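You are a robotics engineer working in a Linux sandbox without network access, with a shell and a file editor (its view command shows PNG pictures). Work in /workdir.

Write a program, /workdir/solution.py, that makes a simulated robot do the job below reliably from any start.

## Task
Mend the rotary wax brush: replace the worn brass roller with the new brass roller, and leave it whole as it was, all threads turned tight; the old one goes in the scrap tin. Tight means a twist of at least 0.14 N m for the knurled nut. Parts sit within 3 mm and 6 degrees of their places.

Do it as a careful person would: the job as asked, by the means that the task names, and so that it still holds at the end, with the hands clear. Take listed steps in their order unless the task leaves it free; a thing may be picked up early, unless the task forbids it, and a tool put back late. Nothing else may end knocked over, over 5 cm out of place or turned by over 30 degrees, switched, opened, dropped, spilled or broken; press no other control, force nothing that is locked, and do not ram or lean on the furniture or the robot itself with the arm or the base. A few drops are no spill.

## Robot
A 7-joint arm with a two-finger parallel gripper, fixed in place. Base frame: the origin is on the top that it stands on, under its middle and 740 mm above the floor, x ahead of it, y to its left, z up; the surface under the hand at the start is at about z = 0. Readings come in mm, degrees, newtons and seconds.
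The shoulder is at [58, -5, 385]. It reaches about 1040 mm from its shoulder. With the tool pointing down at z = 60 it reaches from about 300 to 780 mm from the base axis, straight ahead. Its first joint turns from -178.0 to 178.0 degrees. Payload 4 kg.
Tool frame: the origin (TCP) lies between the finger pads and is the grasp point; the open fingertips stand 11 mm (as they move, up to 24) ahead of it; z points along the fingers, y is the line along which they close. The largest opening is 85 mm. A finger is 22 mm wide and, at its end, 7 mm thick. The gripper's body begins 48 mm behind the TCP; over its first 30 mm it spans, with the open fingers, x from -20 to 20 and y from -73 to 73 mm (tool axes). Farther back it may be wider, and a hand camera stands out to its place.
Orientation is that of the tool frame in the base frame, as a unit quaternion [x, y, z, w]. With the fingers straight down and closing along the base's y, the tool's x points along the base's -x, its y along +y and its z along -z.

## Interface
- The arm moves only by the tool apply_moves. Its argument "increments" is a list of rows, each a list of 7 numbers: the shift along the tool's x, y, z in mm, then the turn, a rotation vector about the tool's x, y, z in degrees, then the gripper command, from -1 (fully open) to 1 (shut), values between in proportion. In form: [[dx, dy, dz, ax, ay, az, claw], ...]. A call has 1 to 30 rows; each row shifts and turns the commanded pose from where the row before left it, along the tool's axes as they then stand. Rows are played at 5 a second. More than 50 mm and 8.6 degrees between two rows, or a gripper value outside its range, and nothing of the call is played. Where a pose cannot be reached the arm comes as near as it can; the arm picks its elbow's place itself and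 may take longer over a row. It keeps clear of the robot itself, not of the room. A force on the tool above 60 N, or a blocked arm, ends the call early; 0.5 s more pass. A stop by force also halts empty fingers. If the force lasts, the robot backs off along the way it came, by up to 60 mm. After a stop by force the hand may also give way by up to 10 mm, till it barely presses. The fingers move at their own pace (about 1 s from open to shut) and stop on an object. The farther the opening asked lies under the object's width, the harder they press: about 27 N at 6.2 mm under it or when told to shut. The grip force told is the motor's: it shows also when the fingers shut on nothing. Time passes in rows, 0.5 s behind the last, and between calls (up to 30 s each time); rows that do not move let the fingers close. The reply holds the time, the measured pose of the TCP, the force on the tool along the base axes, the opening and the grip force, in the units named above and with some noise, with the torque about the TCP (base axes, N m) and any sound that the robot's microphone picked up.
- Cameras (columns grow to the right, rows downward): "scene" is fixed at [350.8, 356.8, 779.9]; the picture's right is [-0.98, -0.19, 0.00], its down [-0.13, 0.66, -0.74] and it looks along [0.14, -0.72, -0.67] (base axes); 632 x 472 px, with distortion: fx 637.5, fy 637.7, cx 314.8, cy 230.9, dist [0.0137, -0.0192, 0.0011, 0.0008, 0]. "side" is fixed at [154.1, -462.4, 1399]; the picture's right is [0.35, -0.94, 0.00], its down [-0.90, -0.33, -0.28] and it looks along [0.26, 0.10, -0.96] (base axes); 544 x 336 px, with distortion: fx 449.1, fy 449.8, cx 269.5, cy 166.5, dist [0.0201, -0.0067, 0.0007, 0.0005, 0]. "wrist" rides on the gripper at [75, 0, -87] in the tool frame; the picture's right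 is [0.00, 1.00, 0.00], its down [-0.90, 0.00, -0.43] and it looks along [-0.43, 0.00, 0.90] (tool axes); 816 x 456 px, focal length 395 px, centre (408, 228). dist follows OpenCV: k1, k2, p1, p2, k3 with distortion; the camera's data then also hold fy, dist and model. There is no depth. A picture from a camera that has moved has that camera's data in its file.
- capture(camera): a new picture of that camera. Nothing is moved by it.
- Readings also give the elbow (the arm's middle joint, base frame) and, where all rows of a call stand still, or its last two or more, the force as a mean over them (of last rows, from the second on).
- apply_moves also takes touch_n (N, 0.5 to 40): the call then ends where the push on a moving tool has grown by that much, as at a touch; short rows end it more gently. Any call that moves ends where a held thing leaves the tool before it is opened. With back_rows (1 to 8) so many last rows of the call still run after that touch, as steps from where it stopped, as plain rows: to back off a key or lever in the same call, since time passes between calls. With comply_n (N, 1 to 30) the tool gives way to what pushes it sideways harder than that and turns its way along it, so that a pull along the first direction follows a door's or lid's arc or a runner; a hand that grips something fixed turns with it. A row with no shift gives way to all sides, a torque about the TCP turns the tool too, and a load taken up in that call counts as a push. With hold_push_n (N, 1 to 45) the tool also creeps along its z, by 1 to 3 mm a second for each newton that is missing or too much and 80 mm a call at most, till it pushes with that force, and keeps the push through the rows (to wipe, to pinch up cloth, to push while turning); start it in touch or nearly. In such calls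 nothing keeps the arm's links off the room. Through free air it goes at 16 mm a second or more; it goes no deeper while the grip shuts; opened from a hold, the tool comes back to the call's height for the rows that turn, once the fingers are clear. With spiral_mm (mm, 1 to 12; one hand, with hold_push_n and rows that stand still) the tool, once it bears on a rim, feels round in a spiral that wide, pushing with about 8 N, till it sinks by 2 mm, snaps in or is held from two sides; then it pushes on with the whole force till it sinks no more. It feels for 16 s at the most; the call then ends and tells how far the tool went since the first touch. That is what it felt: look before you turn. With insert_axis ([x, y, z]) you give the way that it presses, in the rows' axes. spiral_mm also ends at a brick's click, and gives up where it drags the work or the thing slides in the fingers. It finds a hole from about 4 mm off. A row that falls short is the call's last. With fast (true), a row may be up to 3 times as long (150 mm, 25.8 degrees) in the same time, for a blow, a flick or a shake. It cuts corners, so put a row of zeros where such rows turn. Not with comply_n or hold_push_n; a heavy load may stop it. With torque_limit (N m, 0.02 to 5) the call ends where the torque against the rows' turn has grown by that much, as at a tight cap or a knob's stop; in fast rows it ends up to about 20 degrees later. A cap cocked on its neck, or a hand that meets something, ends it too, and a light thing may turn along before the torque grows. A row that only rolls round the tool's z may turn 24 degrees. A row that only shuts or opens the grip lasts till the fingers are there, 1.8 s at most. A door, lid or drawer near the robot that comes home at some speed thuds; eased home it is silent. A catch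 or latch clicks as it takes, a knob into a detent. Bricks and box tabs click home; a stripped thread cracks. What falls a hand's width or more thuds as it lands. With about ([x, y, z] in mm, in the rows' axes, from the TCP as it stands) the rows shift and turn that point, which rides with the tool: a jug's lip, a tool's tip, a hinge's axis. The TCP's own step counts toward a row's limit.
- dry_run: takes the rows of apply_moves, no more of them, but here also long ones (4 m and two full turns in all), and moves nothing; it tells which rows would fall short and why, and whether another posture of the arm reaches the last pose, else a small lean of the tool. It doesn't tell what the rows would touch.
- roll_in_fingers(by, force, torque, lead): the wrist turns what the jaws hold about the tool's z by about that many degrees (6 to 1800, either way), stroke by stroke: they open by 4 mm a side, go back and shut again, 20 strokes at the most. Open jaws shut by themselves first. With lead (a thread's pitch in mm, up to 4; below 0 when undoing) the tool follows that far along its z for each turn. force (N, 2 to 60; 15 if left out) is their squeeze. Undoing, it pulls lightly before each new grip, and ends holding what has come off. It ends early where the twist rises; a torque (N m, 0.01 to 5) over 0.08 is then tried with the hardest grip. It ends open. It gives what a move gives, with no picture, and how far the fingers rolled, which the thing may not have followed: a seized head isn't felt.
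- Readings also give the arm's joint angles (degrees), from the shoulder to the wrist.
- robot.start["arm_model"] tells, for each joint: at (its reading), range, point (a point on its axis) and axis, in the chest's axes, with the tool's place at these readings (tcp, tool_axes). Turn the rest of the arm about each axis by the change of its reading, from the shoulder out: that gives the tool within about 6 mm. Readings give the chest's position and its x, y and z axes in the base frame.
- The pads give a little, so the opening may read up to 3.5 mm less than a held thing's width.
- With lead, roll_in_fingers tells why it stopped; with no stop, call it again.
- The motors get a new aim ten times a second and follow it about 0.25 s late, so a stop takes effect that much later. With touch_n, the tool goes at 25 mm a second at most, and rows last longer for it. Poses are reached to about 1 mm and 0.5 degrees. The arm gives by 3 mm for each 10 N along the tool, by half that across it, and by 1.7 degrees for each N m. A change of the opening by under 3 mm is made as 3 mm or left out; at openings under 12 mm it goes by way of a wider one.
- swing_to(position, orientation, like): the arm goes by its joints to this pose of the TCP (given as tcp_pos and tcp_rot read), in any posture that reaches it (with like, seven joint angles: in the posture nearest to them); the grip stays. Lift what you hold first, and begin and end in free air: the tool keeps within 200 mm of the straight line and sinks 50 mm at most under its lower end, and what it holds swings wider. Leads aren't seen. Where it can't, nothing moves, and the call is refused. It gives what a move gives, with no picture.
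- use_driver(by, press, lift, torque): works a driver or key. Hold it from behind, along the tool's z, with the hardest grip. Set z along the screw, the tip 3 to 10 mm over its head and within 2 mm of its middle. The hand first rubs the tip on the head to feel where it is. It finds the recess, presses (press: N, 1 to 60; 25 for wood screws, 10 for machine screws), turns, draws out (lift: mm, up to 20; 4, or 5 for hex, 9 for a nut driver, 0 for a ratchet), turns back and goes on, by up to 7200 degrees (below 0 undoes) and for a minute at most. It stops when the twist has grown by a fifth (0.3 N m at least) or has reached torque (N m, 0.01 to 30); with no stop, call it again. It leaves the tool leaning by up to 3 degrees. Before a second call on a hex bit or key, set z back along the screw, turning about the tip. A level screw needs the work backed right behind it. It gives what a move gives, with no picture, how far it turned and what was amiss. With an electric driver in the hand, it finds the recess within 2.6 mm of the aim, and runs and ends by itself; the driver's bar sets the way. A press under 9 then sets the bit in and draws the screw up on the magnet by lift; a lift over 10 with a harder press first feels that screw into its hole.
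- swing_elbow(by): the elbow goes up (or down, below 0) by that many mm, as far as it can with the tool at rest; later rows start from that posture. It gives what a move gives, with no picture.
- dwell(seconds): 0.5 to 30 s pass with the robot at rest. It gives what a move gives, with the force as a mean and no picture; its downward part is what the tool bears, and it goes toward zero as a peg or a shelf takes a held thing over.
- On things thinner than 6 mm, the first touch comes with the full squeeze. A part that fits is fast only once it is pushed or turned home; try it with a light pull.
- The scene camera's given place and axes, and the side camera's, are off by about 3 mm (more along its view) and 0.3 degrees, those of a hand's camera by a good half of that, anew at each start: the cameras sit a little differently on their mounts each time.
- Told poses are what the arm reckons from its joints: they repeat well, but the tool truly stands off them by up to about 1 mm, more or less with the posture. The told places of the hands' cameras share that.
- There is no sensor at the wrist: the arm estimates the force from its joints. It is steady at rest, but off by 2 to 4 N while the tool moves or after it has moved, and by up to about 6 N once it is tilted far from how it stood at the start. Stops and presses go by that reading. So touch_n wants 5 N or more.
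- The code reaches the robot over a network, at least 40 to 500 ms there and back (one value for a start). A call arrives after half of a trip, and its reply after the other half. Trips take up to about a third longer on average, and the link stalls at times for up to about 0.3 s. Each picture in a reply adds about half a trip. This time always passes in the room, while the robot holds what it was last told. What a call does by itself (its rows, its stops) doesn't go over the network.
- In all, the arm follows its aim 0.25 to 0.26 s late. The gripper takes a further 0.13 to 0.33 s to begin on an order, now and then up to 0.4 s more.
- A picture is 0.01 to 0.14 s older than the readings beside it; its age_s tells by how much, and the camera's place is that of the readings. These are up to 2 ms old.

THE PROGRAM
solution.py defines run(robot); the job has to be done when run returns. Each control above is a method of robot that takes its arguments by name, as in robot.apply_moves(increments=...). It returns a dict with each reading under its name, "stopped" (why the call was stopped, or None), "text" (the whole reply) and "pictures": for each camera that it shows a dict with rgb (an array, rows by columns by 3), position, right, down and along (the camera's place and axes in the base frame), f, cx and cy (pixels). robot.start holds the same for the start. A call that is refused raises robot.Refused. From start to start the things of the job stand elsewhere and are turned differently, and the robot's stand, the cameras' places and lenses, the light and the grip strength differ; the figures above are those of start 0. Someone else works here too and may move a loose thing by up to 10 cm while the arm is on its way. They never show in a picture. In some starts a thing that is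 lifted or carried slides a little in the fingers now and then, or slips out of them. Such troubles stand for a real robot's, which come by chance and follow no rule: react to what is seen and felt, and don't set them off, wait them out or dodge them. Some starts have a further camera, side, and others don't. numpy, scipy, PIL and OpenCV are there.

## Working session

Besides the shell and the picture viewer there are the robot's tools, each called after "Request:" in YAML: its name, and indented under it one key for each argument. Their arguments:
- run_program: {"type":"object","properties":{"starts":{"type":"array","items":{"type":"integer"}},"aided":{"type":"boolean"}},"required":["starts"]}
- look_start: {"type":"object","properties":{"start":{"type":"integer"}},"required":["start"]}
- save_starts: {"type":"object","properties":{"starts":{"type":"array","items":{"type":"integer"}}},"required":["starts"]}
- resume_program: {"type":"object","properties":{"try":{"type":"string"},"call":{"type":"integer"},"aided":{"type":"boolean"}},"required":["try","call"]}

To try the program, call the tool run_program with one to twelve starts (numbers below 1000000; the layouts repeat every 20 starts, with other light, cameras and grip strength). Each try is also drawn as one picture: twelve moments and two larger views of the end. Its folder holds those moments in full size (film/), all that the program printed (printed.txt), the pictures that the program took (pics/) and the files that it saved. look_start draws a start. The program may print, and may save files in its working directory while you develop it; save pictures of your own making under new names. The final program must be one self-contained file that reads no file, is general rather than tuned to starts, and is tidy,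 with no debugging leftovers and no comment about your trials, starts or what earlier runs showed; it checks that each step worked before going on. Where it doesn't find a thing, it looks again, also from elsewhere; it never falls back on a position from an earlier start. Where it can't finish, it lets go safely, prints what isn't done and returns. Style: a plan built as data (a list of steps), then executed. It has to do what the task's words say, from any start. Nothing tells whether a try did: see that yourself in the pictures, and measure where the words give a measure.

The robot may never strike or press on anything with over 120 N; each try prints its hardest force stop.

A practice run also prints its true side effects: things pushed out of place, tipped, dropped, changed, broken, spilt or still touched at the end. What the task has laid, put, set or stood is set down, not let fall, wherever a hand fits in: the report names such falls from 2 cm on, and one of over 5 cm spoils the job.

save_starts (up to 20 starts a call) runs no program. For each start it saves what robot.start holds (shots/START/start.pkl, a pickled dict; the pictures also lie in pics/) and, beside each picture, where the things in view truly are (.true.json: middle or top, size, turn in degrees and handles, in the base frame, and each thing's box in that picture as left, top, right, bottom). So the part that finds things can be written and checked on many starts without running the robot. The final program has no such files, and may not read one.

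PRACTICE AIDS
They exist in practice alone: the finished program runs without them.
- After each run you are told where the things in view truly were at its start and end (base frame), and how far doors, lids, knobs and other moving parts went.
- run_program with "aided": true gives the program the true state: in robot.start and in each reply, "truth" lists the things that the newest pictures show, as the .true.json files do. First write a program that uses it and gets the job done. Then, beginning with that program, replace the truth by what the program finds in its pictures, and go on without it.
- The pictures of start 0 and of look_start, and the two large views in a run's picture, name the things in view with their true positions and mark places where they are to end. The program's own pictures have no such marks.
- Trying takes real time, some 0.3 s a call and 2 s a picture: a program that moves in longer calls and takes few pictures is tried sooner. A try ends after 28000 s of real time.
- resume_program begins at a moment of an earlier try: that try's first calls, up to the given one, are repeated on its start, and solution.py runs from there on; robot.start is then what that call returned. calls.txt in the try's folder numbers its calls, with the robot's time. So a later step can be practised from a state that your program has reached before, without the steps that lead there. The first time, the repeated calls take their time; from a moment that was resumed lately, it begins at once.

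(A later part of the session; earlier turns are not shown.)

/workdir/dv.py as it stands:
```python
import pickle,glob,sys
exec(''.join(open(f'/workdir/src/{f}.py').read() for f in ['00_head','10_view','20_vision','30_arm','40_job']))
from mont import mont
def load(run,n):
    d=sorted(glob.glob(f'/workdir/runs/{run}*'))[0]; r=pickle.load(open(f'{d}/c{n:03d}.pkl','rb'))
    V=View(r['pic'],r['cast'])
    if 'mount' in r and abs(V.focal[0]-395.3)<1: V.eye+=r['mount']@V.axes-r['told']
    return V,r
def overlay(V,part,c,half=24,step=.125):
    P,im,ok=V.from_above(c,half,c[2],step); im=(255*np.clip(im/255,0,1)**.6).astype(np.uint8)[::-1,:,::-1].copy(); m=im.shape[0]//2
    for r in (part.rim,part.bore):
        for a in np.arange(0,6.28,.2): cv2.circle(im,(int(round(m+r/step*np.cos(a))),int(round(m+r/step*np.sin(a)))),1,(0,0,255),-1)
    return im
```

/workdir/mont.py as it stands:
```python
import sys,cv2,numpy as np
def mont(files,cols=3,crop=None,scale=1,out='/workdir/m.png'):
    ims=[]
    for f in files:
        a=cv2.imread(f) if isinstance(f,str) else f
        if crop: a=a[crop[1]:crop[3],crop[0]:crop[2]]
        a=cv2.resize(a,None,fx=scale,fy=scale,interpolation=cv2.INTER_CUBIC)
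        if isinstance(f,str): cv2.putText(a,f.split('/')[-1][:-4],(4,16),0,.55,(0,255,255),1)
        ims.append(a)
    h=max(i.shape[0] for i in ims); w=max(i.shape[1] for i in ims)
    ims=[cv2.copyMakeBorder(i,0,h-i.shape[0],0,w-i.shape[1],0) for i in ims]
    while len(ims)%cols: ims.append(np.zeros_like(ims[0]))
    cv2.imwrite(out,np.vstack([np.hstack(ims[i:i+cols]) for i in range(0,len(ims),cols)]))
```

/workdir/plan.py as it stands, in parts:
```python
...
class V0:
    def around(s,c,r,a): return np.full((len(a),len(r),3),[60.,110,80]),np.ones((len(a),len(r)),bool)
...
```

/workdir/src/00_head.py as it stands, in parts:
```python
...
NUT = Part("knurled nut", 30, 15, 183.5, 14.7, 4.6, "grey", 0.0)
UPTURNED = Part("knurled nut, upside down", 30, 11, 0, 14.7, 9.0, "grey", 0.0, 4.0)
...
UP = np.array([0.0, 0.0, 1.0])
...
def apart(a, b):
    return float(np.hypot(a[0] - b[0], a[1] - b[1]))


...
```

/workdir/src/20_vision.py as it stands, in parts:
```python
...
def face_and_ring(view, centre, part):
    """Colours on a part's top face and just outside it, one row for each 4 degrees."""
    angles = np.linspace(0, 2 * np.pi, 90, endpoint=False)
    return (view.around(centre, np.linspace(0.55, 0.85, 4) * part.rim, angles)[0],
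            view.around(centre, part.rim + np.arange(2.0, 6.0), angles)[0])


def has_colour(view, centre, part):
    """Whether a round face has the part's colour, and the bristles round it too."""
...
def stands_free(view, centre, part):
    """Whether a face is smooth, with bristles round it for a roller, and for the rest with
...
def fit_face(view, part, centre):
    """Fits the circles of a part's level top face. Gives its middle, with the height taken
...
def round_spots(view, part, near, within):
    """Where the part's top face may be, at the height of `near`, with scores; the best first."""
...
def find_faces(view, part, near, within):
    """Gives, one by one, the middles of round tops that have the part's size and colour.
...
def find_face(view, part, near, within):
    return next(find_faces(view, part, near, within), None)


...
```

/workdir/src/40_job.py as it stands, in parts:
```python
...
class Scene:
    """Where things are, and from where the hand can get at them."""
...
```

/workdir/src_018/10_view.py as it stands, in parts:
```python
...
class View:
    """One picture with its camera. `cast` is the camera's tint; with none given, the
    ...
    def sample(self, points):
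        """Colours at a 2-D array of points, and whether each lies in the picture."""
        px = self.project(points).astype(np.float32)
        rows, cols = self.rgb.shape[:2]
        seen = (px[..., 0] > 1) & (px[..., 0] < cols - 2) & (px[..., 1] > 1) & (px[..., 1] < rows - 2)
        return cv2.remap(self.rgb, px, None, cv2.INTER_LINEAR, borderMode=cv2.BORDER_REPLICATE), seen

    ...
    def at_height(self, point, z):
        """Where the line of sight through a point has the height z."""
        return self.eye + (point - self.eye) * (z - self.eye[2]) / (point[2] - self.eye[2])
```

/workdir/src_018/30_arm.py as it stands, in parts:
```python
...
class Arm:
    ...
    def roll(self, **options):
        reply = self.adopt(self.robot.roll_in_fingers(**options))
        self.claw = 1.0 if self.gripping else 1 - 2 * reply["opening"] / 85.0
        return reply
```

```bash
cd /workdir && cat > up5.py <<'E'
from dv import *
from multiprocessing import Pool
def free(view,centre,part):
    face, ring = (np.log(c + 14).mean(axis=1) for c in face_and_ring(view, centre, part))
    rf, rr = (np.median(np.abs(c - np.roll(c, n, 0)).mean(1)) for c, n in ((face, 4), (ring, 2)))
    hole = np.log(view.around(centre, np.array([0.3, 0.6]) * part.bore, np.arange(0, 6.2, 0.4))[0] + 14)
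    a, b = (np.linalg.norm(c - np.median(face, axis=0), axis=-1) for c in (ring, hole))
    return np.array([rf-(0.04 + 14 / (view.eye[2] - centre[2])), rr, np.percentile(a,35), np.percentile(b,70)])
def one(f):
    d=pickle.load(open(f,'rb'))
    x=[x for x in d['truth'] or [] if x['name']=='knurled nut' and 'centre' in x and x['centre'][2]<170]
    if not x or x[0]['tilt']<170: return None
    x=x[0]; V=View(d['pic'],d['cast']); V.eye+=d['mount']@V.axes-d['told']
    foot=np.array(x['centre'],float)-7.5*UP; dist=np.linalg.norm(V.eye-foot); slant=np.degrees(np.arccos((V.eye-foot)[2]/dist))
    if not V.sample(foot[None,None])[1].all(): return None
    o=f'{f[5:]} d{dist:.0f} s{slant:.0f} {"H" if d["held"] else " "}'
    for U in (UPTURNED,NUT):
        S=round_spots(V,U,foot+U.height*UP,8)
        if not S: o+=' | nospot'; continue
        g,sc=S[0]; c,sh=fit_face(V,U,g)
        o+=f' | col{int(has_colour(V,g,U))} sc{sc:.2f} sh{sh:.2f} dz{c[2]-g[2]:.1f} e{apart(V.at_height(c,g[2]),foot):.1f} free{free(V,c+U.boss*UP,NUT).round(2)}'
    S=Scene.__new__(Scene)
    ok=any(stands_free(V,c,NUT) for c in find_faces(V,NUT,foot+15*UP,8)); upk=find_face(V,UPTURNED,foot+15*UP,8) is not None
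    return ok,upk,bool(d['held']),dist,o
if __name__=='__main__':
    R=[r for r in Pool(8).map(one,sorted(glob.glob('runs/02[01]*/c*.pkl')),20) if r]
    print(len(R),sum(r[0] for r in R),sum(r[1] for r in R))
    for r in R:
        if (not r[0] and not r[2]) or (not r[1] and r[3]<250): print(int(r[0]),int(r[1]),r[4])
E
OMP_NUM_THREADS=1 python3 up5.py
```

```text
156 119 107
0 1 020_start71/c258.pkl d357 s12   | col1 sc0.76 sh0.88 dz10.5 e0.2 free[-0.07  0.01  1.79  0.35] | col1 sc0.86 sh0.85 dz-9.0 e0.1 free[-0.06  0.02  1.65  0.36]
0 0 021_start77/c092.pkl d176 s45   | col1 sc0.69 sh0.56 dz0.4 e1.9 free[-0.12  0.02  0.38  3.36] | col1 sc0.53 sh0.10 dz-14.5 e1.8 free[-0.12  0.02  0.24  3.29]
0 0 021_start77/c099.pkl d503 s6   | col1 sc0.45 sh0.09 dz-12.1 e6.7 free[-0.01  0.01  0.34  0.36] | col1 sc0.68 sh0.55 dz-40.8 e1.3 free[-0.05  0.02  0.15  1.85]
1 0 021_start77/c129.pkl d212 s12   | col1 sc0.62 sh0.67 dz-0.9 e0.8 free[-0.09  0.04  0.26  1.13] | col1 sc0.72 sh0.80 dz-5.9 e1.1 free[-0.08  0.03  0.24  0.68]
0 0 021_start78/c097.pkl d174 s44   | col1 sc0.66 sh0.68 dz-0.9 e1.4 free[-0.14  0.02  0.3   3.55] | col1 sc0.54 sh0.20 dz-6.1 e1.3 free[-0.11  0.02  0.36  3.44]
0 0 021_start79/c092.pkl d175 s45   | col1 sc0.64 sh0.56 dz-0.4 e0.9 free[-0.14  0.02  0.31  3.47] | col1 sc0.53 sh0.11 dz-10.8 e0.9 free[-0.13  0.02  0.28  3.4 ]
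0 0 021_start79/c103.pkl d196 s22   | col1 sc0.58 sh0.66 dz-2.3 e1.1 free[-0.07  0.03  0.16  3.55] | col1 sc0.68 sh0.11 dz-17.8 e1.3 free[-0.06  0.02  0.18  3.49]
0 0 021_start79/c114.pkl d197 s22   | col1 sc0.58 sh0.63 dz-1.9 e1.1 free[-0.07  0.02  0.16  3.66] | col1 sc0.68 sh0.12 dz-16.9 e1.1 free[-0.07  0.03  0.19  3.59]
0 0 021_start79/c125.pkl d197 s22   | col1 sc0.58 sh0.65 dz-1.8 e1.1 free[-0.08  0.03  0.15  3.63] | col1 sc0.68 sh0.11 dz-15.6 e1.3 free[-0.06  0.02  0.17  3.59]
0 0 021_start79/c137.pkl d198 s21   | col1 sc0.57 sh0.69 dz-1.8 e1.3 free[-0.07  0.03  0.17  3.57] | col1 sc0.69 sh0.12 dz-16.8 e1.3 free[-0.06  0.02  0.2   3.5 ]
0 0 021_start79/c140.pkl d137 s33   | col1 sc0.60 sh0.67 dz-0.5 e1.0 free[-0.14  0.04  0.34  3.17] | col1 sc0.60 sh0.27 dz-2.7 e1.0 free[-0.14  0.03  0.35  3.17]
0 0 021_start79/c142.pkl d137 s33 H | col1 sc0.60 sh0.62 dz-0.9 e0.7 free[-0.12  0.05  1.1   3.07] | col1 sc0.62 sh0.29 dz-2.8 e0.7 free[-0.13  0.06  1.15  3.07]
0 0 021_start79/c152.pkl d198 s22   | col1 sc0.60 sh0.67 dz-2.4 e0.4 free[-0.07  0.03  0.15  3.64] | col1 sc0.69 sh0.11 dz-17.5 e0.3 free[-0.07  0.03  0.17  3.55]
0 0 021_start79/c163.pkl d197 s22   | col1 sc0.58 sh0.65 dz-2.5 e0.5 free[-0.08  0.03  0.16  3.55] | col1 sc0.68 sh0.12 dz-16.1 e0.3 free[-0.06  0.03  0.19  3.46]
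0 0 021_start81/c095.pkl d175 s45   | col1 sc0.65 sh0.56 dz-0.0 e0.0 free[-0.13  0.03  0.32  3.56] | col1 sc0.53 sh0.15 dz-16.1 e0.0 free[-0.12  0.02  0.23  3.52]
0 0 021_start81/c109.pkl d139 s34   | col1 sc0.47 sh0.30 dz-8.2 e6.6 free[-0.1   0.05  0.55  0.51] | col1 sc0.50 sh0.15 dz-7.8 e0.2 free[-0.13  0.05  0.33  1.59]
0 0 021_start81/c112.pkl d201 s23   | col1 sc0.62 sh0.64 dz3.1 e0.3 free[-0.1   0.04  0.85  1.8 ] | col1 sc0.69 sh0.41 dz-17.9 e0.3 free[-0.09  0.05  0.61  1.77]
0 0 021_start81/c123.pkl d199 s22   | col1 sc0.63 sh0.64 dz2.8 e0.5 free[-0.1   0.04  0.86  1.71] | col1 sc0.71 sh0.41 dz-18.2 e0.5 free[-0.09  0.05  0.6   1.74]
0 0 021_start81/c134.pkl d200 s22   | col1 sc0.64 sh0.63 dz3.1 e0.5 free[-0.1   0.04  0.86  1.66] | col1 sc0.73 sh0.40 dz-18.4 e0.5 free[-0.09  0.04  0.61  1.67]
1 0 021_start81/c137.pkl d139 s33   | col1 sc0.49 sh0.62 dz0.5 e0.4 free[-0.13  0.05  0.3   1.74] | col1 sc0.51 sh0.68 dz-0.2 e3.8 free[-0.13  0.06  0.5   1.49]
0 0 021_start81/c143.pkl d139 s33   | col1 sc0.50 sh0.67 dz1.1 e0.3 free[-0.14  0.06  0.35  1.61] | col1 sc0.50 sh0.15 dz-11.8 e0.4 free[-0.11  0.05  0.33  1.6 ]
0 0 021_start81/c145.pkl d138 s32 H | col1 sc0.43 sh0.57 dz-3.5 e1.0 free[-0.11  0.11  0.33  1.4 ] | col1 sc0.52 sh0.18 dz-8.3 e0.8 free[-0.11  0.09  0.26  1.52]
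0 0 021_start81/c155.pkl d199 s22   | col1 sc0.63 sh0.67 dz2.9 e0.3 free[-0.09  0.04  0.9   1.52] | col1 sc0.71 sh0.41 dz-17.2 e0.4 free[-0.09  0.05  0.66  1.54]
0 0 021_start81/c199.pkl d139 s33 H | col1 sc0.49 sh0.65 dz-0.1 e0.8 free[-0.09  0.08  0.65  1.18] | col1 sc0.45 sh0.13 dz-8.2 e0.9 free[-0.09  0.07  0.52  1.14]
0 0 021_start81/c209.pkl d199 s22   | col1 sc0.61 sh0.68 dz-1.0 e0.7 free[-0.09  0.05  0.43  1.78] | col1 sc0.66 sh0.33 dz-18.3 e0.7 free[-0.08  0.06  0.43  1.79]
0 0 021_start88/c107.pkl d176 s45   | col1 sc0.60 sh0.58 dz-1.1 e0.5 free[-0.14  0.02  0.18  3.51] | col1 sc0.53 sh0.14 dz-10.0 e0.3 free[-0.12  0.02  0.18  3.45]
0 0 021_start88/c114.pkl d503 s4   | col1 sc0.42 sh0.09 dz17.7 e4.3 free[-0.03  0.01  0.3   0.3 ] | col1 sc0.65 sh0.28 dz-43.5 e1.1 free[-0.04  0.02  0.19  1.9 ]
0 0 021_start92/c095.pkl d171 s44   | col1 sc0.66 sh0.57 dz-0.2 e0.8 free[-0.14  0.02  0.29  3.3 ] | col1 sc0.55 sh0.10 dz-10.7 e0.8 free[-0.13  0.02  0.28  3.21]
0 0 021_start92/c106.pkl d194 s22   | col1 sc0.58 sh0.61 dz-1.9 e0.9 free[-0.07  0.03  0.16  3.33] | col1 sc0.69 sh0.11 dz-16.0 e0.9 free[-0.06  0.03  0.18  3.27]
0 0 021_start92/c117.pkl d196 s22   | col1 sc0.59 sh0.63 dz-2.0 e0.9 free[-0.08  0.02  0.16  3.49] | col1 sc0.69 sh0.11 dz-16.9 e0.7 free[-0.07  0.03  0.17  3.4 ]
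0 0 021_start92/c128.pkl d194 s22   | col1 sc0.59 sh0.62 dz-2.3 e0.9 free[-0.08  0.02  0.16  3.5 ] | col1 sc0.70 sh0.10 dz-16.4 e0.7 free[-0.07  0.03  0.17  3.43]
0 0 021_start92/c139.pkl d195 s22   | col1 sc0.58 sh0.66 dz-1.9 e0.8 free[-0.07  0.02  0.16  3.5 ] | col1 sc0.70 sh0.10 dz-17.0 e0.8 free[-0.06  0.03  0.18  3.44]
0 0 021_start92/c150.pkl d194 s22   | col1 sc0.59 sh0.61 dz-2.4 e0.9 free[-0.08  0.03  0.16  3.7 ] | col1 sc0.69 sh0.10 dz-17.0 e0.8 free[-0.07  0.02  0.17  3.62]
```

```bash
cd /workdir && cat > up6.py <<'E'
from dv import *
from multiprocessing import Pool
import dataclasses,re
US=[dataclasses.replace(UPTURNED,bore=b) for b in (4.0,4.3,4.6)]
def one(f):
    d=pickle.load(open(f,'rb'))
    x=[x for x in d['truth'] or [] if x['name']=='knurled nut' and 'centre' in x]
    if not x or 10<x[0]['tilt']<170 or d['cast'] is None: return None
    x=x[0]; up=x['tilt']>90
    if not up and not re.search('nut|axis',d['step']): return None
    V=View(d['pic'],d['cast']); V.eye+=d['mount']@V.axes-d['told']
    foot=np.array(x['centre'],float)-7.5*UP; dist=np.linalg.norm(V.eye-foot); slant=np.degrees(np.arccos((V.eye-foot)[2]/dist))
    if dist>380 or not V.sample(foot[None,None])[1].all(): return None
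    o=[]
    for U in [NUT]+US:
        best=(0,0,0,0)
        for g,sc in round_spots(V,U,foot+U.height*UP,8)[:3]:
            c,sh=fit_face(V,U,g)
            if sc*sh>best[0]*best[1]: best=(sc,sh,c[2]-g[2],apart(V.at_height(c,g[2]),foot))
        o.append(best)
    return f,up,d['held']==NUT.name,dist,slant,np.array(o),x['centre'][2]
if __name__=='__main__':
    R=[r for r in Pool(8).map(one,sorted(glob.glob('runs/01[6-9]*/c*.pkl')+glob.glob('runs/02*/c*.pkl')),20) if r]
    pickle.dump(R,open('/tmp/up6.pk','wb'))
    for up in (1,0):
      for held,lo,hi,s0,s1 in((1,0,160,25,50),(1,0,160,0,25),(0,0,160,25,50),(0,160,240,35,60),(0,160,240,0,35),(0,240,400,0,60)):
        a=np.array([r[5] for r in R if r[1]==up and r[2]==held and lo<r[3]<=hi and s0<r[4]<=s1])
        if not len(a): continue
        q=a[...,0]*a[...,1]
        print('up' if up else 'normal','held' if held else 'free',lo,hi,s0,s1,len(a),'N q',np.percentile(q[:,0],[0,50,100]).round(2))
        for k in (1,2,3): print('      U',US[k-1].bore,'q',np.percentile(q[:,k],[0,5,50,100]).round(2),'U-N',np.percentile(q[:,k]-q[:,0],[0,5,50,95,100]).round(2),'dz',np.percentile(a[:,k,2],[5,50,95]).round(1),'e',np.percentile(a[:,k,3],[50,100]).round(1))
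E
OMP_NUM_THREADS=1 python3 up6.py
```

```text
up held 0 160 25 50 66 N q [0.06 0.17 0.42]
      U 4.0 q [0.06 0.23 0.42 0.56] U-N [0.   0.05 0.18 0.34 0.4 ] dz [-6.8 -1.4  2.4] e [0.7 2.5]
      U 4.3 q [0.18 0.23 0.48 0.63] U-N [0.   0.07 0.2  0.38 0.46] dz [-7.4 -0.6  1.5] e [0.7 2.2]
      U 4.6 q [0.21 0.26 0.48 0.63] U-N [0.05 0.08 0.21 0.4  0.46] dz [-5.1 -1.9 -0.1] e [0.6 2. ]
up held 0 160 0 25 10 N q [0.31 0.42 0.57]
      U 4.0 q [0.3  0.32 0.42 0.48] U-N [-0.09 -0.09 -0.02  0.09  0.1 ] dz [-2.4 -0.7  0.3] e [0.8 1.6]
      U 4.3 q [0.43 0.43 0.49 0.57] U-N [-0.03 -0.02  0.08  0.18  0.21] dz [1.4 3.4 4.9] e [1.5 2.1]
      U 4.6 q [0.45 0.46 0.53 0.63] U-N [0.04 0.05 0.1  0.21 0.23] dz [-1.3  0.7  1.8] e [1.  1.8]
up free 0 160 25 50 35 N q [0.07 0.34 0.43]
      U 4.0 q [0.32 0.35 0.51 0.59] U-N [0.11 0.13 0.17 0.37 0.42] dz [-1.3  1.1  2.1] e [0.5 1.8]
      U 4.3 q [0.24 0.31 0.52 0.59] U-N [0.02 0.13 0.18 0.38 0.42] dz [-4.4  0.3  1.1] e [0.6 1.8]
      U 4.6 q [0.28 0.33 0.48 0.56] U-N [0.06 0.07 0.14 0.36 0.38] dz [-2.9 -1.9 -0.4] e [0.5 1.5]
up free 160 240 35 60 12 N q [0.05 0.11 0.42]
      U 4.0 q [0.08 0.09 0.18 0.5 ] U-N [-0.01 -0.    0.08  0.31  0.37] dz [-10.4   1.5   8.9] e [4.7 9.4]
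      U 4.3 q [0.07 0.08 0.16 0.51] U-N [-0.    0.01  0.05  0.21  0.36] dz [-9.6 -2.9  1.2] e [6.2 9.6]
      U 4.6 q [0.06 0.07 0.15 0.46] U-N [-0.01 -0.01  0.04  0.2   0.34] dz [-10.4  -5.3   1. ] e [5.8 8.7]
up free 160 240 0 35 77 N q [0.07 0.28 0.72]
      U 4.0 q [0.51 0.54 0.63 0.77] U-N [-0.03  0.03  0.36  0.48  0.52] dz [-1.9  3.9  7.2] e [0.7 2.2]
      U 4.3 q [0.5  0.54 0.64 0.77] U-N [0.04 0.05 0.38 0.48 0.5 ] dz [-2.8  2.2  5.1] e [0.6 2. ]
      U 4.6 q [0.5  0.53 0.63 0.75] U-N [-0.02  0.04  0.36  0.47  0.49] dz [-3.  -0.   3.5] e [0.7 1.8]
up free 240 400 0 60 12 N q [0.41 0.63 0.79]
      U 4.0 q [0.56 0.58 0.7  0.81] U-N [-0.    0.    0.06  0.16  0.16] dz [ 0.8  7.7 13.3] e [0.6 1.1]
      U 4.3 q [0.58 0.58 0.73 0.85] U-N [0.04 0.04 0.1  0.18 0.18] dz [-0.2  5.3 10.6] e [0.6 1.3]
      U 4.6 q [0.55 0.57 0.73 0.87] U-N [0.02 0.03 0.09 0.18 0.19] dz [-9.1  3.5 10.6] e [0.5 1. ]
normal held 0 160 25 50 202 N q [0.31 0.62 0.82]
      U 4.0 q [0.25 0.3  0.39 0.56] U-N [-0.35 -0.3  -0.23 -0.12  0.03] dz [-7.8  2.7  5.1] e [3.  4.9]
      U 4.3 q [0.25 0.32 0.4  0.56] U-N [-0.36 -0.29 -0.22 -0.13  0.03] dz [-3.7  2.7  5. ] e [3.  4.9]
      U 4.6 q [0.25 0.31 0.39 0.57] U-N [-0.3  -0.28 -0.22 -0.13  0.02] dz [-1.9  2.7  5. ] e [3.  4.9]
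normal held 0 160 0 25 12 N q [0.54 0.6  0.68]
      U 4.0 q [0.35 0.35 0.42 0.48] U-N [-0.24 -0.23 -0.19 -0.15 -0.14] dz [ 9.9 12.  13.3] e [0.9 1.6]
      U 4.3 q [0.37 0.38 0.44 0.53] U-N [-0.22 -0.21 -0.15 -0.09 -0.08] dz [ 4.4 10.5 11.8] e [0.9 1.6]
      U 4.6 q [0.3  0.3  0.36 0.55] U-N [-0.27 -0.27 -0.24 -0.13 -0.08] dz [-6.7 -4.3  7. ] e [0.9 1.5]
normal free 0 160 25 50 475 N q [0.35 0.64 0.83]
      U 4.0 q [0.29 0.35 0.44 0.59] U-N [-0.43 -0.31 -0.21 -0.11 -0.02] dz [1.5 4.7 7.1] e [2.9 6.3]
      U 4.3 q [0.3  0.35 0.43 0.58] U-N [-0.35 -0.31 -0.21 -0.12 -0.03] dz [1.6 4.7 7.2] e [2.9 6.5]
      U 4.6 q [0.28 0.34 0.42 0.58] U-N [-0.33 -0.31 -0.22 -0.13 -0.03] dz [1.6 4.7 7.4] e [2.9 6.3]
normal free 160 240 35 60 11 N q [0.   0.77 0.81]
      U 4.0 q [0.1  0.3  0.52 0.59] U-N [-0.28 -0.27 -0.22 -0.05  0.1 ] dz [-3.6  2.9  4.7] e [3.7 5.3]
      U 4.3 q [0.   0.25 0.51 0.58] U-N [-0.3  -0.28 -0.23 -0.11  0.  ] dz [0.9 2.9 4.8] e [3.6 5.3]
      U 4.6 q [0.   0.23 0.51 0.55] U-N [-0.31 -0.28 -0.25 -0.11  0.  ] dz [0.9 2.7 4.7] e [3.6 5.3]
normal free 160 240 0 35 176 N q [0.57 0.72 0.81]
      U 4.0 q [0.37 0.47 0.61 0.78] U-N [-0.33 -0.25 -0.1  -0.01  0.01] dz [ 1.9 10.6 16.4] e [0.8 3.3]
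      U 4.3 q [0.32 0.38 0.58 0.74] U-N [-0.4  -0.35 -0.13 -0.03  0.05] dz [-8.8  8.4 15.4] e [0.9 3.6]
      U 4.6 q [0.26 0.31 0.4  0.73] U-N [-0.47 -0.43 -0.32 -0.07 -0.01] dz [-16.4  -9.9  11.4] e [0.9 3.5]
```

```bash
cd /workdir && cat build.sh && wc -l src/*.py && cat src/00_head.py src/10_view.py src/20_vision.py
```

```text
#!/bin/sh
cd /workdir
cat src/00_head.py src/10_view.py src/20_vision.py src/30_arm.py src/4*.py > solution.py
if [ "$1" = "dbg" ]; then
  cat src/90_debug.py >> solution.py
  echo "_DROP=${DROP:-0}; _WHICH='${WHICH:-knurled clamp nylon spacer worn new}'" >> solution.py
  if [ -n "$2" ]; then python3 - "$2" "$3" >> solution.py <<'P'
import sys,glob,base64,pickle
b=open(sorted(glob.glob(f'runs/{sys.argv[1]}*'))[0]+f'/state_{int(sys.argv[2]):03d}.pk','rb').read()
print(f"_RESUME={base64.b64encode(b)!r}; _RESUME_N={int(sys.argv[2])}")
P
  else echo "_RESUME=None" >> solution.py; fi
fi
python3 -m py_compile solution.py
   78 src/00_head.py
   54 src/10_view.py
  192 src/20_vision.py
  194 src/30_arm.py
  708 src/40_job.py
  103 src/90_debug.py
 1329 total
"""Replace the worn brass roller of a rotary wax brush.

The brush stands upright in a block on a green work board. Its hexagon shaft carries, from
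below, the brass roller, a spacer, the nylon roller, a collar and a knurled nut. The parts
come off one by one and wait on the board, the worn roller goes into the tin, and the stack
is built up again on the new roller. The shaft is longer than the fingers, so the hand leans
for everything but the nut; the wrist camera then looks straight down on what it holds.

Lengths are in mm and angles in degrees, in the base frame unless said otherwise.
"""
from contextlib import suppress
from dataclasses import dataclass

import cv2
import numpy as np
from scipy.spatial.transform import Rotation


@dataclass(frozen=True)
class Part:
    name: str
    width: float
    height: float
    seat: float      # height of its underside on the brush
    rim: float       # radius of its flat top face
    bore: float      # radius of its round bore; 0 for a hexagon
    colour: str
    lean: float      # of the hand that grips it
    boss: float = 0  # height of a ring on that face; `bore` is then the ring's radius


LEAN = 40.0
NUT = Part("knurled nut", 30, 15, 183.5, 14.7, 4.6, "grey", 0.0)
UPTURNED = Part("knurled nut, upside down", 30, 11, 0, 14.7, 9.0, "grey", 0.0, 4.0)
COLLAR = Part("clamp collar", 40, 10, 173, 19.7, 6.9, "grey", LEAN)
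NYLON = Part("nylon roller", 54, 44, 129, 19.0, 0, "blue", LEAN)
SPACER = Part("spacer", 36, 12, 117, 18.0, 6.7, "red", LEAN)
WORN = Part("worn brass roller", 54, 44, 73, 19.0, 0, "dull", LEAN)
NEW = Part("new brass roller", 54, 44, 73, 19.0, 0, "brass", LEAN)

BOARD, BOARD_TOP = (540, 260), 5.0
TIN, TIN_FLOOR, TIN_RIM = (118, 108), 9.0, 40.0
BLOCK_HALF, BLOCK_TOP = 45.0, 53.0
SHAFT_TOP, HEX_TOP = 198.0, 176.0
PITCH, THREAD = 1.25, 7.5            # the nut's thread, and how much of it engages
TWISTS = (0.3, 0.24, 0.19)           # N m, asked for in turn; tight is 0.14
UP = np.array([0.0, 0.0, 1.0])


class Trouble(Exception):
    """A step did not work."""


def wrap(angle, period=360.0):
    return (angle + period / 2) % period - period / 2


def level(angle):
    """The level unit vector at this heading."""
    return np.array([np.cos(np.radians(angle)), np.sin(np.radians(angle)), 0.0])


def at(point, z):
    return np.array([point[0], point[1], z], float)


def apart(a, b):
    return float(np.hypot(a[0] - b[0], a[1] - b[1]))


def bearing(point):
    """The heading from the robot to this point."""
    return float(np.degrees(np.arctan2(point[1], point[0])))


def within_box(point, middle, heading, size):
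    offset = at(point, 0) - at(middle, 0)
    return abs(offset @ level(heading)) < size[0] / 2 and abs(offset @ level(heading + 90)) < size[1] / 2
# ---------------------------------------------------------------- pictures

class View:
    """One picture with its camera. `cast` is the camera's tint; with none given, the
    picture's light surfaces count as grey."""

    def __init__(self, pic, cast=None):
        rgb = np.asarray(pic["rgb"], np.float32)
        if cast is None:
            pixels = rgb[::4, ::4].reshape(-1, 3)
            pixels = pixels[pixels.max(axis=1) <= max(250, np.median(pixels.max(axis=1)))]
            light = pixels.sum(axis=1)
            cast = np.median(pixels[light >= np.percentile(light, 80)], axis=0) + 1
            cast = cast / cast.mean()
        self.rgb, self.cast = rgb / cast, cast
        self.eye = np.asarray(pic["position"], float)
        self.axes = np.array([pic["right"], pic["down"], pic["along"]], float)
        self.focal = np.array([pic["f"], pic.get("fy", pic["f"])], float)
        self.middle = np.array([pic["cx"], pic["cy"]], float) - 0.5
        self.dist = np.asarray(pic.get("dist", np.zeros(5)), float)

    def project(self, points):
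        cam = (np.asarray(points, float) - self.eye) @ self.axes.T
        depth = np.maximum(cam[..., 2], 1e-3)
        x, y = np.clip(cam[..., 0] / depth, -2, 2), np.clip(cam[..., 1] / depth, -2, 2)
        k1, k2, p1, p2, k3 = self.dist
        r2 = x * x + y * y
        gain = np.maximum(1 + r2 * (k1 + r2 * (k2 + r2 * k3)), 0.7)
        u = x * gain + 2 * p1 * x * y + p2 * (r2 + 2 * x * x)
        v = y * gain + p1 * (r2 + 2 * y * y) + 2 * p2 * x * y
        return np.stack([u, v], -1) * self.focal + self.middle

    def sample(self, points):
        """Colours at a 2-D array of points, and whether each lies in the picture."""
        px = self.project(points).astype(np.float32)
        rows, cols = self.rgb.shape[:2]
        seen = (px[..., 0] > 1) & (px[..., 0] < cols - 2) & (px[..., 1] > 1) & (px[..., 1] < rows - 2)
        return cv2.remap(self.rgb, px, None, cv2.INTER_LINEAR, borderMode=cv2.BORDER_REPLICATE), seen

    def from_above(self, centre, half, z, step):
        """The level plane at height z as a map: its points, colours and what is seen."""
        span = np.arange(-half, half + step / 2, step)
        x, y = np.meshgrid(centre[0] + span, centre[1] + span)
        points = np.stack([x, y, np.full_like(x, z)], -1)
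        return (points, *self.sample(points))

    def around(self, centre, radii, angles):
        """Colours on level circles, one row for each angle."""
        spokes = np.stack([np.cos(angles), np.sin(angles), 0 * angles], -1)
        return self.sample(centre + spokes[:, None, :] * np.asarray(radii)[..., None])

    def at_height(self, point, z):
        """Where the line of sight through a point has the height z."""
        return self.eye + (point - self.eye) * (z - self.eye[2]) / (point[2] - self.eye[2])


def greenness(rgb):
    """1 where a colour is the board's green, 0 where it is not."""
    r, g, b = np.moveaxis(np.log(rgb + 6.0), -1, 0)
    return np.clip((g - r - 0.09) / 0.08, 0, 1) * np.clip((g - b + 0.03) / 0.05, 0, 1)


def edge_field(rgb, seen):
    """Edges as complex numbers: strength from 0 to 1, at twice the angle of their normal."""
    tone = cv2.GaussianBlur(np.log(rgb + 12.0), (0, 0), 0.8)
    slope = cv2.Sobel(tone, -1, 1, 0, scale=0.125) + 1j * cv2.Sobel(tone, -1, 0, 1, scale=0.125)
    field = (slope * slope).mean(-1)
    inside = cv2.erode(seen.astype(np.uint8), np.ones((5, 5), np.uint8))
    return inside * field / (np.abs(field) + 0.03 ** 2)


def correlate(image, kernel):
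    return cv2.filter2D(image.astype(np.float32), -1, kernel.astype(np.float32),
                        borderType=cv2.BORDER_CONSTANT)


def follows(field, outline):
    """How well the edges round each place follow an outline, given like an edge field."""
    outline = outline / np.abs(outline).sum()
    return correlate(field.real, outline.real) + correlate(field.imag, outline.imag)


def patch(half, step):
    """Offsets from a kernel's middle, as complex numbers."""
    span = np.arange(-np.ceil(half / step), np.ceil(half / step) + 1) * step
    return span[None, :] + 1j * span[:, None]


def find_board(views):
    """The middle of the green board and the heading of its length, or None."""
    step, green = 6.0, 0.0
    for view in views:
        points, rgb, seen = view.from_above((0, 0), 1020, BOARD_TOP, step)
        green = np.maximum(green, greenness(rgb) * seen)
    offsets, best = patch(340, step), (0.0, None, None)
    for heading in np.arange(0, 180, 1.5):
        turned = offsets * np.exp(-1j * np.radians(heading))
        outside = np.maximum(np.abs(turned.real) - BOARD[0] / 2, np.abs(turned.imag) - BOARD[1] / 2)
        kernel = np.where(outside < 0, 1.0, -1.0 * (outside < 30))
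        score = correlate(green, kernel / (outside < 0).sum())
        if score.max() > best[0]:
            best = (score.max(), points[np.unravel_index(score.argmax(), score.shape)], heading)
    return best[1:] if best[0] > 0.55 else None


def find_tin(view, near, within):
    """The middle of the tin's rim and the heading of its length, or None."""
    step = 1.5
    points, rgb, seen = view.from_above(near, within + 90, TIN_RIM, step)
    field, offsets, best = edge_field(rgb, seen), patch(86, step), (0.0, None, None)
    inner = (np.abs(offsets) < 50).astype(float)
    allowed = correlate(np.maximum(greenness(rgb), ~seen), inner / inner.sum()) < 0.06
    allowed &= np.linalg.norm(points - at(near, TIN_RIM), axis=-1) <= within
    for heading in np.arange(0, 180, 3.0):
        turn = np.exp(1j * np.radians(heading))
        du, dv = np.abs((offsets / turn).real) - TIN[0] / 2, np.abs((offsets / turn).imag) - TIN[1] / 2
        outline = np.exp(-((np.maximum(du, dv) + 1) / 2.5) ** 2) * np.where(du > dv, 1, -1) * turn ** 2
        score = follows(field, outline) * allowed
        if score.max() > best[0]:
            best = (score.max(), points[np.unravel_index(score.argmax(), score.shape)], heading)
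    return best[1:] if best[0] > 0.45 else None


def is_filled(view, tin):
    """Whether there are bristles to be seen in the tin, rather than its bare floor."""
    _, rgb, seen = view.from_above(tin, 32, TIN_RIM - 10, 1.5)
    return np.abs(edge_field(rgb, seen)).mean() > 0.25


def face_and_ring(view, centre, part):
    """Colours on a part's top face and just outside it, one row for each 4 degrees."""
    angles = np.linspace(0, 2 * np.pi, 90, endpoint=False)
    return (view.around(centre, np.linspace(0.55, 0.85, 4) * part.rim, angles)[0],
            view.around(centre, part.rim + np.arange(2.0, 6.0), angles)[0])


def has_colour(view, centre, part):
    """Whether a round face has the part's colour, and the bristles round it too."""
    face, ring = (np.log(c + 6).reshape(-1, 3) for c in face_and_ring(view, centre, part))
    r, g, b = np.median(face, axis=0)
    red, blue = r > max(g, b) + 0.3, b > max(r + 0.35, g + 0.12)
    grey = not red and not blue and greenness(np.exp([r, g, b]) - 6) < 0.9
    yellow = np.percentile(ring[:, 1] - ring[:, 2], 80) - (g - b)
    return {"red": red, "blue": blue, "grey": grey,
            "brass": grey and yellow > 0.3, "dull": grey and yellow < 0.45}[part.colour]


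def stands_free(view, centre, part):
    """Whether a face is smooth, with bristles round it for a roller, and for the rest with
    a hole in it and bare ground all round."""
    face, ring = (np.log(c + 14).mean(axis=1) for c in face_and_ring(view, centre, part))
    rough_face, rough_ring = (np.median(np.abs(c - np.roll(c, n, 0)).mean(1)) for c, n in ((face, 4), (ring, 2)))
    if rough_face > 0.04 + 14 / (view.eye[2] - centre[2]):
        return False
    if part.bore == 0:
        return rough_ring > 0.08
    hole = np.log(view.around(centre, np.array([0.3, 0.6]) * part.bore, np.arange(0, 6.2, 0.4))[0] + 14)
    face_to_ring, face_to_hole = (np.linalg.norm(c - np.median(face, axis=0), axis=-1) for c in (ring, hole))
    return rough_ring < 0.1 and np.percentile(face_to_ring, 35) > 0.12 and np.percentile(face_to_hole, 70) > 0.42


def radial_edges(view, centre, radii, angles):
    """Edge strength across level circles, one row for each angle."""
    outer, seen = view.around(centre, radii + 0.2, angles)
    inner, _ = view.around(centre, radii - 0.2, angles)
    return np.linalg.norm(np.sqrt(outer + 4) - np.sqrt(inner + 4), axis=-1) * seen


def fit_face(view, part, centre):
    """Fits the circles of a part's level top face. Gives its middle, with the height taken
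    from how large it looks, and the share of its outline that stands out from the grain."""
    angles = np.linspace(0, 2 * np.pi, 96, endpoint=False)
    circles = [(r, rise * UP) for r, rise in ((part.rim, 0.0), (part.bore, part.boss)) if r]
    model = np.vstack([np.column_stack([np.cos(angles), np.sin(angles), 0 * angles + r / part.rim])
                       for r, _ in circles])
    offsets, rows = np.arange(-80, 81) * 0.1, np.arange(len(model))

    def edges():
        return np.vstack([radial_edges(view, centre + rise, np.abs(r + offsets), angles) for r, rise in circles])

    def moved(change):
        return view.eye + (centre + at(change, 0) - view.eye) / (1 + change[2] / part.rim)

    table = edges()
    table = table / (table + 0.5 * np.median(table.max(axis=1)) + 0.1)
    span = np.linspace(-1.5, 1.5, 13)
    trials = np.stack(np.meshgrid(span, span, span[1:-1]), -1).reshape(-1, 3)
    columns = np.clip(np.rint(trials @ model.T / 0.1).astype(int) + 80, 0, 160)
    centre = moved(trials[table[rows, columns].sum(axis=1).argmax()])
    for window in (0.8, 0.6, 0.5):
        table = edges()
        peak = np.clip((table * np.exp(-0.5 * (offsets / window) ** 2)).argmax(axis=1), 4, 156)
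        near = peak[:, None] + np.arange(-4, 5)
        mass = table[rows[:, None], near] ** 2 + 1e-9
        error, strength = (mass * offsets[near]).sum(1) / mass.sum(1), table[rows, peak]
        change = np.zeros(3)
        for _ in range(5):
            weight = strength / (strength + 0.4) / (1 + ((error - model @ change) / 0.2) ** 2) + 1e-6
            change = np.linalg.lstsq(model * weight[:, None], error * weight, rcond=None)[0]
        centre = moved(change)
    grain = np.median(table[:len(angles), 20:55])
    found = (np.abs(error - model @ change) < 0.6) & (strength > 3.5 * grain + 0.03)
    return centre, float(min(found.mean(), found[:len(angles)].mean() + 0.1))


def round_spots(view, part, near, within):
    """Where the part's top face may be, at the height of `near`, with scores; the best first."""
    step = float(np.clip((view.eye[2] - near[2]) / 400, 0.6, 1.2))
    points, rgb, seen = view.from_above(near, within + part.rim + 5, near[2], step)
    field, offsets = edge_field(rgb, seen), patch(part.rim + 4, step)

    def ring(radius):
        return follows(field, np.exp(-(np.abs(offsets) - radius) ** 2 + 2j * np.angle(offsets)))

    score = 0.6 * np.max([ring(part.rim * scale) for scale in (0.96, 1.0, 1.04)], axis=0)
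    score = (score + 0.4 * ring(part.bore or 6.3)) * (np.linalg.norm(points - near, axis=-1) <= within)
    peaks = np.argwhere((score == cv2.dilate(score, np.ones((15, 15)))) & (score > 0.26))
    return [(points[p], score[p]) for p in sorted(map(tuple, peaks), key=lambda peak: -score[peak])[:14]]


def find_faces(view, part, near, within):
    """Gives, one by one, the middles of round tops that have the part's size and colour.
    The nut may lie either way up."""
    for shape in (UPTURNED, NUT) if part == NUT else (part,):
        for guess, score in round_spots(view, shape, near - shape.boss * UP, within):
            if has_colour(view, guess, shape):
                centre, share = fit_face(view, shape, guess)
                clear = score * share > 0.235 and (share > 0.69 or not shape.boss)
                if clear and abs(centre[2] - guess[2]) < 3 + 0.07 * (view.eye[2] - near[2]):
                    yield centre + shape.boss * UP


def find_face(view, part, near, within):
    return next(find_faces(view, part, near, within), None)


def hexagon_turn(view, centre):
    """The heading of the flats of a hexagon bore, from 0 to 60, and how clear it is."""
    step = 0.15
    _, rgb, _ = view.from_above(centre, 12, centre[2], step)
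    tone = cv2.GaussianBlur(np.sqrt(rgb + 4).sum(axis=-1), (0, 0), 0.35 / step)
    slope = cv2.Sobel(tone, -1, 1, 0) + 1j * cv2.Sobel(tone, -1, 0, 1)
    offsets = patch(12, step)
    weight = np.abs(slope) ** 2 * (np.abs(np.abs(offsets) - 6.5) < 2.2)
    vote = (weight * np.exp(6j * np.angle(slope))).sum() / (weight.sum() + 1e-9)
    return float(np.angle(vote, deg=True) / 6 % 60), float(abs(vote))
```

```bash
cd /workdir && cat src/30_arm.py
```

```text
# ---------------------------------------------------------------- the arm

def tool_axes(heading, lean):
    """Fingers down, then leaning towards the camera's side, which faces `heading`."""
    heading, lean = np.broadcast_arrays(heading, lean)
    angles = np.stack([heading, 0 * heading + 180.0, lean], -1)
    return Rotation.from_euler("ZXY", angles, degrees=True).as_matrix()


def fingertip(opening):
    """How far the fingertips stand ahead of the TCP."""
    return np.sqrt(57.5 ** 2 - (opening / 2 - 5.5) ** 2) - 33.0


def hand_spheres(places, axes, opening):
    """The hand, its camera and the wrist at these poses, as spheres: x, y, z and radius."""
    half, tip = opening / 2, fingertip(opening)
    pairs = [(6, half + 3.5, tip - 4, 8), (-6, half + 3.5, tip - 4, 8), (0, half + 3, tip - 16, 12),
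             (0, half + 7, tip - 32, 15), (0, half + 11, -38, 19), (0, 52, -64, 23), (0, 20, -66, 22),
             (62, 26, -160, 36), (84, 8, -102, 24)]
    body = [(0, 0, -110, 44), (0, 0, -155, 48), (0, 0, -205, 48), (0, 0, -255, 52), (0, 0, -310, 70)]
    spheres = np.array(body + pairs + [(x, -y, z, r) for x, y, z, r in pairs], float)
    centres = places[:, None] + spheres[:, :3] @ axes.transpose(0, 2, 1)
    return np.dstack([centres, np.tile(spheres[:, 3], (len(places), 1))])


def box(centre, heading, half_length, half_width, top, rounding=0.0):
    """An obstacle that stands on the table; a cylinder is a box that is all rounding."""
    return (centre[0], centre[1], heading, half_length, half_width, top, rounding)


def clearance(spheres, boxes):
    """The least gap between each set of spheres (..., n, 4) and any of the boxes."""
    x, y, heading, half_length, half_width, top, rounding = np.array(boxes, float).T
    s = spheres[..., None]
    flat = (s[..., 0, :] - x + 1j * (s[..., 1, :] - y)) * np.exp(-1j * np.radians(heading))
    du, dv = np.abs(flat.real) - half_length, np.abs(flat.imag) - half_width
    side = np.hypot(np.maximum(du, 0), np.maximum(dv, 0)) + np.minimum(np.maximum(du, dv), 0) - rounding
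    over = s[..., 2, :] - top
    gap = np.hypot(np.maximum(side, 0), np.maximum(over, 0)) + np.minimum(np.maximum(side, over), 0)
    return (gap - s[..., 3, :]).min(axis=(-1, -2))


class Arm:
    """Moves the tool to poses given by place, heading and lean, and keeps track of its aim."""

    def __init__(self, robot):
        self.robot, self.claw = robot, -1.0
        model = robot.start["arm_model"]
        points = np.array(model["point"], float)
        self.shoulder = at(points[0], robot.start["chest position"][2] + points[1][2])
        self.upper, self.fore, self.hand = (float(np.linalg.norm(a - b)) for a, b in (
            (points[3], points[1]), (points[5], points[3]), (np.array(model["tcp"]), points[5])))
        self.limits = np.array(model["range"], float)
        self.missed = []         # poses that proved to be out of reach
        self.cramped = False     # whether the posture has just kept the arm from a pose
        self.adopt(robot.start)

    def adopt(self, reply):
        """Takes the measured pose for the aim, as after a call that chose its own end."""
        self.reply = reply
        self.aim, self.axes = self.place, Rotation.from_quat(reply["tcp_rot"]).as_matrix()
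        return reply

    @property
    def place(self):
        return np.array(self.reply["tcp_pos"], float)

    @property
    def opening(self):
        return self.reply["opening"]

    @property
    def gripping(self):
        return self.reply["grasp_force"] > 3

    @property
    def heading(self):
        return float(np.degrees(np.arctan2(self.axes[0, 1], -self.axes[1, 1])))

    @property
    def lean(self):
        return float(np.degrees(np.arctan2(self.axes[2, 0], -self.axes[2, 2])))

    @property
    def askew(self):
        """By how many degrees the tool stands off its aim."""
        error = Rotation.from_quat(self.reply["tcp_rot"]).inv() * Rotation.from_matrix(self.axes)
        return np.degrees(error.magnitude())

    def turns_far(self, heading):
        return abs(wrap(heading - self.heading)) > 21

    def joints(self, places, axes):
        """Joint angles for these poses with the elbow straight up."""
        reach = places - self.hand * axes[..., 2] - self.shoulder
        length = np.linalg.norm(reach, axis=-1)
        swivel = np.arctan2(reach[..., 1], reach[..., 0])
        bend = np.arccos(np.clip((length ** 2 - self.upper ** 2 - self.fore ** 2) / (2 * self.upper * self.fore), -1, 1))
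        lift = np.arccos(reach[..., 2] / length) - np.arctan2(self.fore * np.sin(bend), self.upper + self.fore * np.cos(bend))
        forearm = Rotation.from_euler("ZY", np.stack([swivel, lift + bend], -1).reshape(-1, 2)).as_matrix()
        w = (forearm.transpose(0, 2, 1) @ axes.reshape(-1, 3, 3)).reshape(axes.shape)
        wrist = (-np.arctan2(w[..., 1, 2], w[..., 0, 2]), np.arccos(np.clip(w[..., 2, 2], -1, 1)),
                 np.arctan2(w[..., 2, 1], w[..., 2, 0]))
        return np.degrees(np.stack([swivel, lift, 0 * lift, bend, *wrist], -1))

    def ease(self, places, axes):
        """How many degrees these poses stay clear of joint ends, of a straight shoulder, elbow
        or wrist, and of the post on the left of the robot's stand."""
        q = self.joints(places, axes)
        ends = np.minimum(q - self.limits[:, 0], self.limits[:, 1] - q) - [0, 0, 0, 0, 35, 0, 0]
        ease = np.minimum.reduce([ends.min(axis=-1), (q[..., 1::2] - [0, 12, 5]).min(axis=-1), 80 - q[..., 0]])
        for place, pose in self.missed:
            alike = (np.linalg.norm((places - place)[..., :2], axis=-1) < 40) & ((axes * pose).sum(axis=(-1, -2)) > 2.8)
            ease = np.where(alike, np.minimum(ease, 2.0), ease)
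        return ease

    def raise_elbow(self, slack=14.0):
        """Rows let the elbow wander sideways; this brings it back to the top."""
        top = self.shoulder[2] + self.upper * np.cos(np.radians(self.joints(self.aim, self.axes)[1]))
        if top - self.reply["elbow"][2] > slack:
            with suppress(self.robot.Refused):
                self.reply = self.robot.swing_elbow(by=float(top - self.reply["elbow"][2] + 20))

    def path(self, place, heading, lean, step):
        """Waypoints to a pose. The hand turns the way its last joint has room for, and
        straightens up on the way if that is easier to reach."""
        now, then = self.reply["joint angles"], self.joints(place, tool_axes(heading, lean))
        turn = wrap(heading - self.heading)
        if self.turns_far(heading):
            hint = then[6] - now[6] + then[0] - self.joints(self.aim, self.axes)[0]
            turn = hint + wrap(turn - hint)
        options = []
        for dip in (0.0, 0.5, 1.0) if self.turns_far(heading) else (0.0,):
            swing = abs(turn) + abs(lean - self.lean) + np.pi * dip * max(abs(lean), abs(self.lean))
            count = max(1, int(np.ceil(max(np.linalg.norm(place - self.aim) / step, swing / 7.5))))
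            t = np.arange(1, count + 1) / count
            places = self.aim + t[:, None] * (place - self.aim)
            axes = tool_axes(self.heading + t * turn, (self.lean + t * (lean - self.lean)) * (1 - dip * np.sin(np.pi * t)))
            options.append((min(self.ease(places, axes).min(), 8.0) - dip, places, axes))
        return max(options, key=lambda option: option[0])[1:]

    def go(self, place, heading=None, lean=None, step=40.0, **options):
        """Moves in rows of `step`. Says whether the arm went all the way without a stop."""
        heading, lean = self.heading if heading is None else heading, self.lean if lean is None else lean
        places, axes = self.path(np.asarray(place, float), heading, lean, step)
        far = not options and (apart(place, self.aim) > 60 or self.turns_far(heading))
        for part in np.array_split(np.arange(len(places)), np.ceil(len(places) / (9 if far else 30))):
            rows = []
            for p, a in zip(places[part], axes[part]):
                turn = Rotation.from_matrix(self.axes.T @ a).as_rotvec(degrees=True)
                rows.append([*map(float, (p - self.aim) @ self.axes), *map(float, turn), self.claw])
                self.aim, self.axes = p, a
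            self.reply = self.robot.apply_moves(increments=rows, **options)
            short = np.linalg.norm(self.place - self.aim) > (4 if options else 8) or self.askew > 4
            if self.reply["stopped"] or short:
                self.adopt(self.reply)
                if not self.reply["stopped"] and "out of reach" in self.reply["text"]:
                    self.cramped = True
                    self.missed.append((places[-1], axes[-1]))
                return False
            if far:
                self.raise_elbow()
        return True

    def trim(self, within=0.6):
        """In free air, takes out what the measured place differs from the aim."""
        for _ in range(3):
            error = self.aim - self.place
            size = np.linalg.norm(error * [1, 1, 0.6])
            if size < within:
                break
            row = [*map(float, (0.9 if size > 1.5 else 0.5) * error @ self.axes), 0, 0, 0, self.claw]
            self.reply = self.robot.apply_moves(increments=[row])

    def swing(self, place, heading, lean):
        """Goes by the joints into the elbow-up posture, or by rows where that is refused."""
        axes = tool_axes(heading, lean)
        with suppress(self.robot.Refused):
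            self.adopt(self.robot.swing_to(position=place.tolist(), like=self.joints(place, axes).tolist(),
                                           orientation=Rotation.from_matrix(axes).as_quat().tolist()))
            self.cramped = False
        return self.go(place, heading, lean)

    def fingers(self, opening):
        self.claw = float(np.clip(1 - 2 * opening / 85.0, -1, 1))
        self.reply = self.robot.apply_moves(increments=[[0, 0, 0, 0, 0, 0, self.claw]])

    def roll(self, **options):
        reply = self.adopt(self.robot.roll_in_fingers(**options))
        self.claw = 1.0 if self.gripping else 1 - 2 * reply["opening"] / 85.0
        return reply
```

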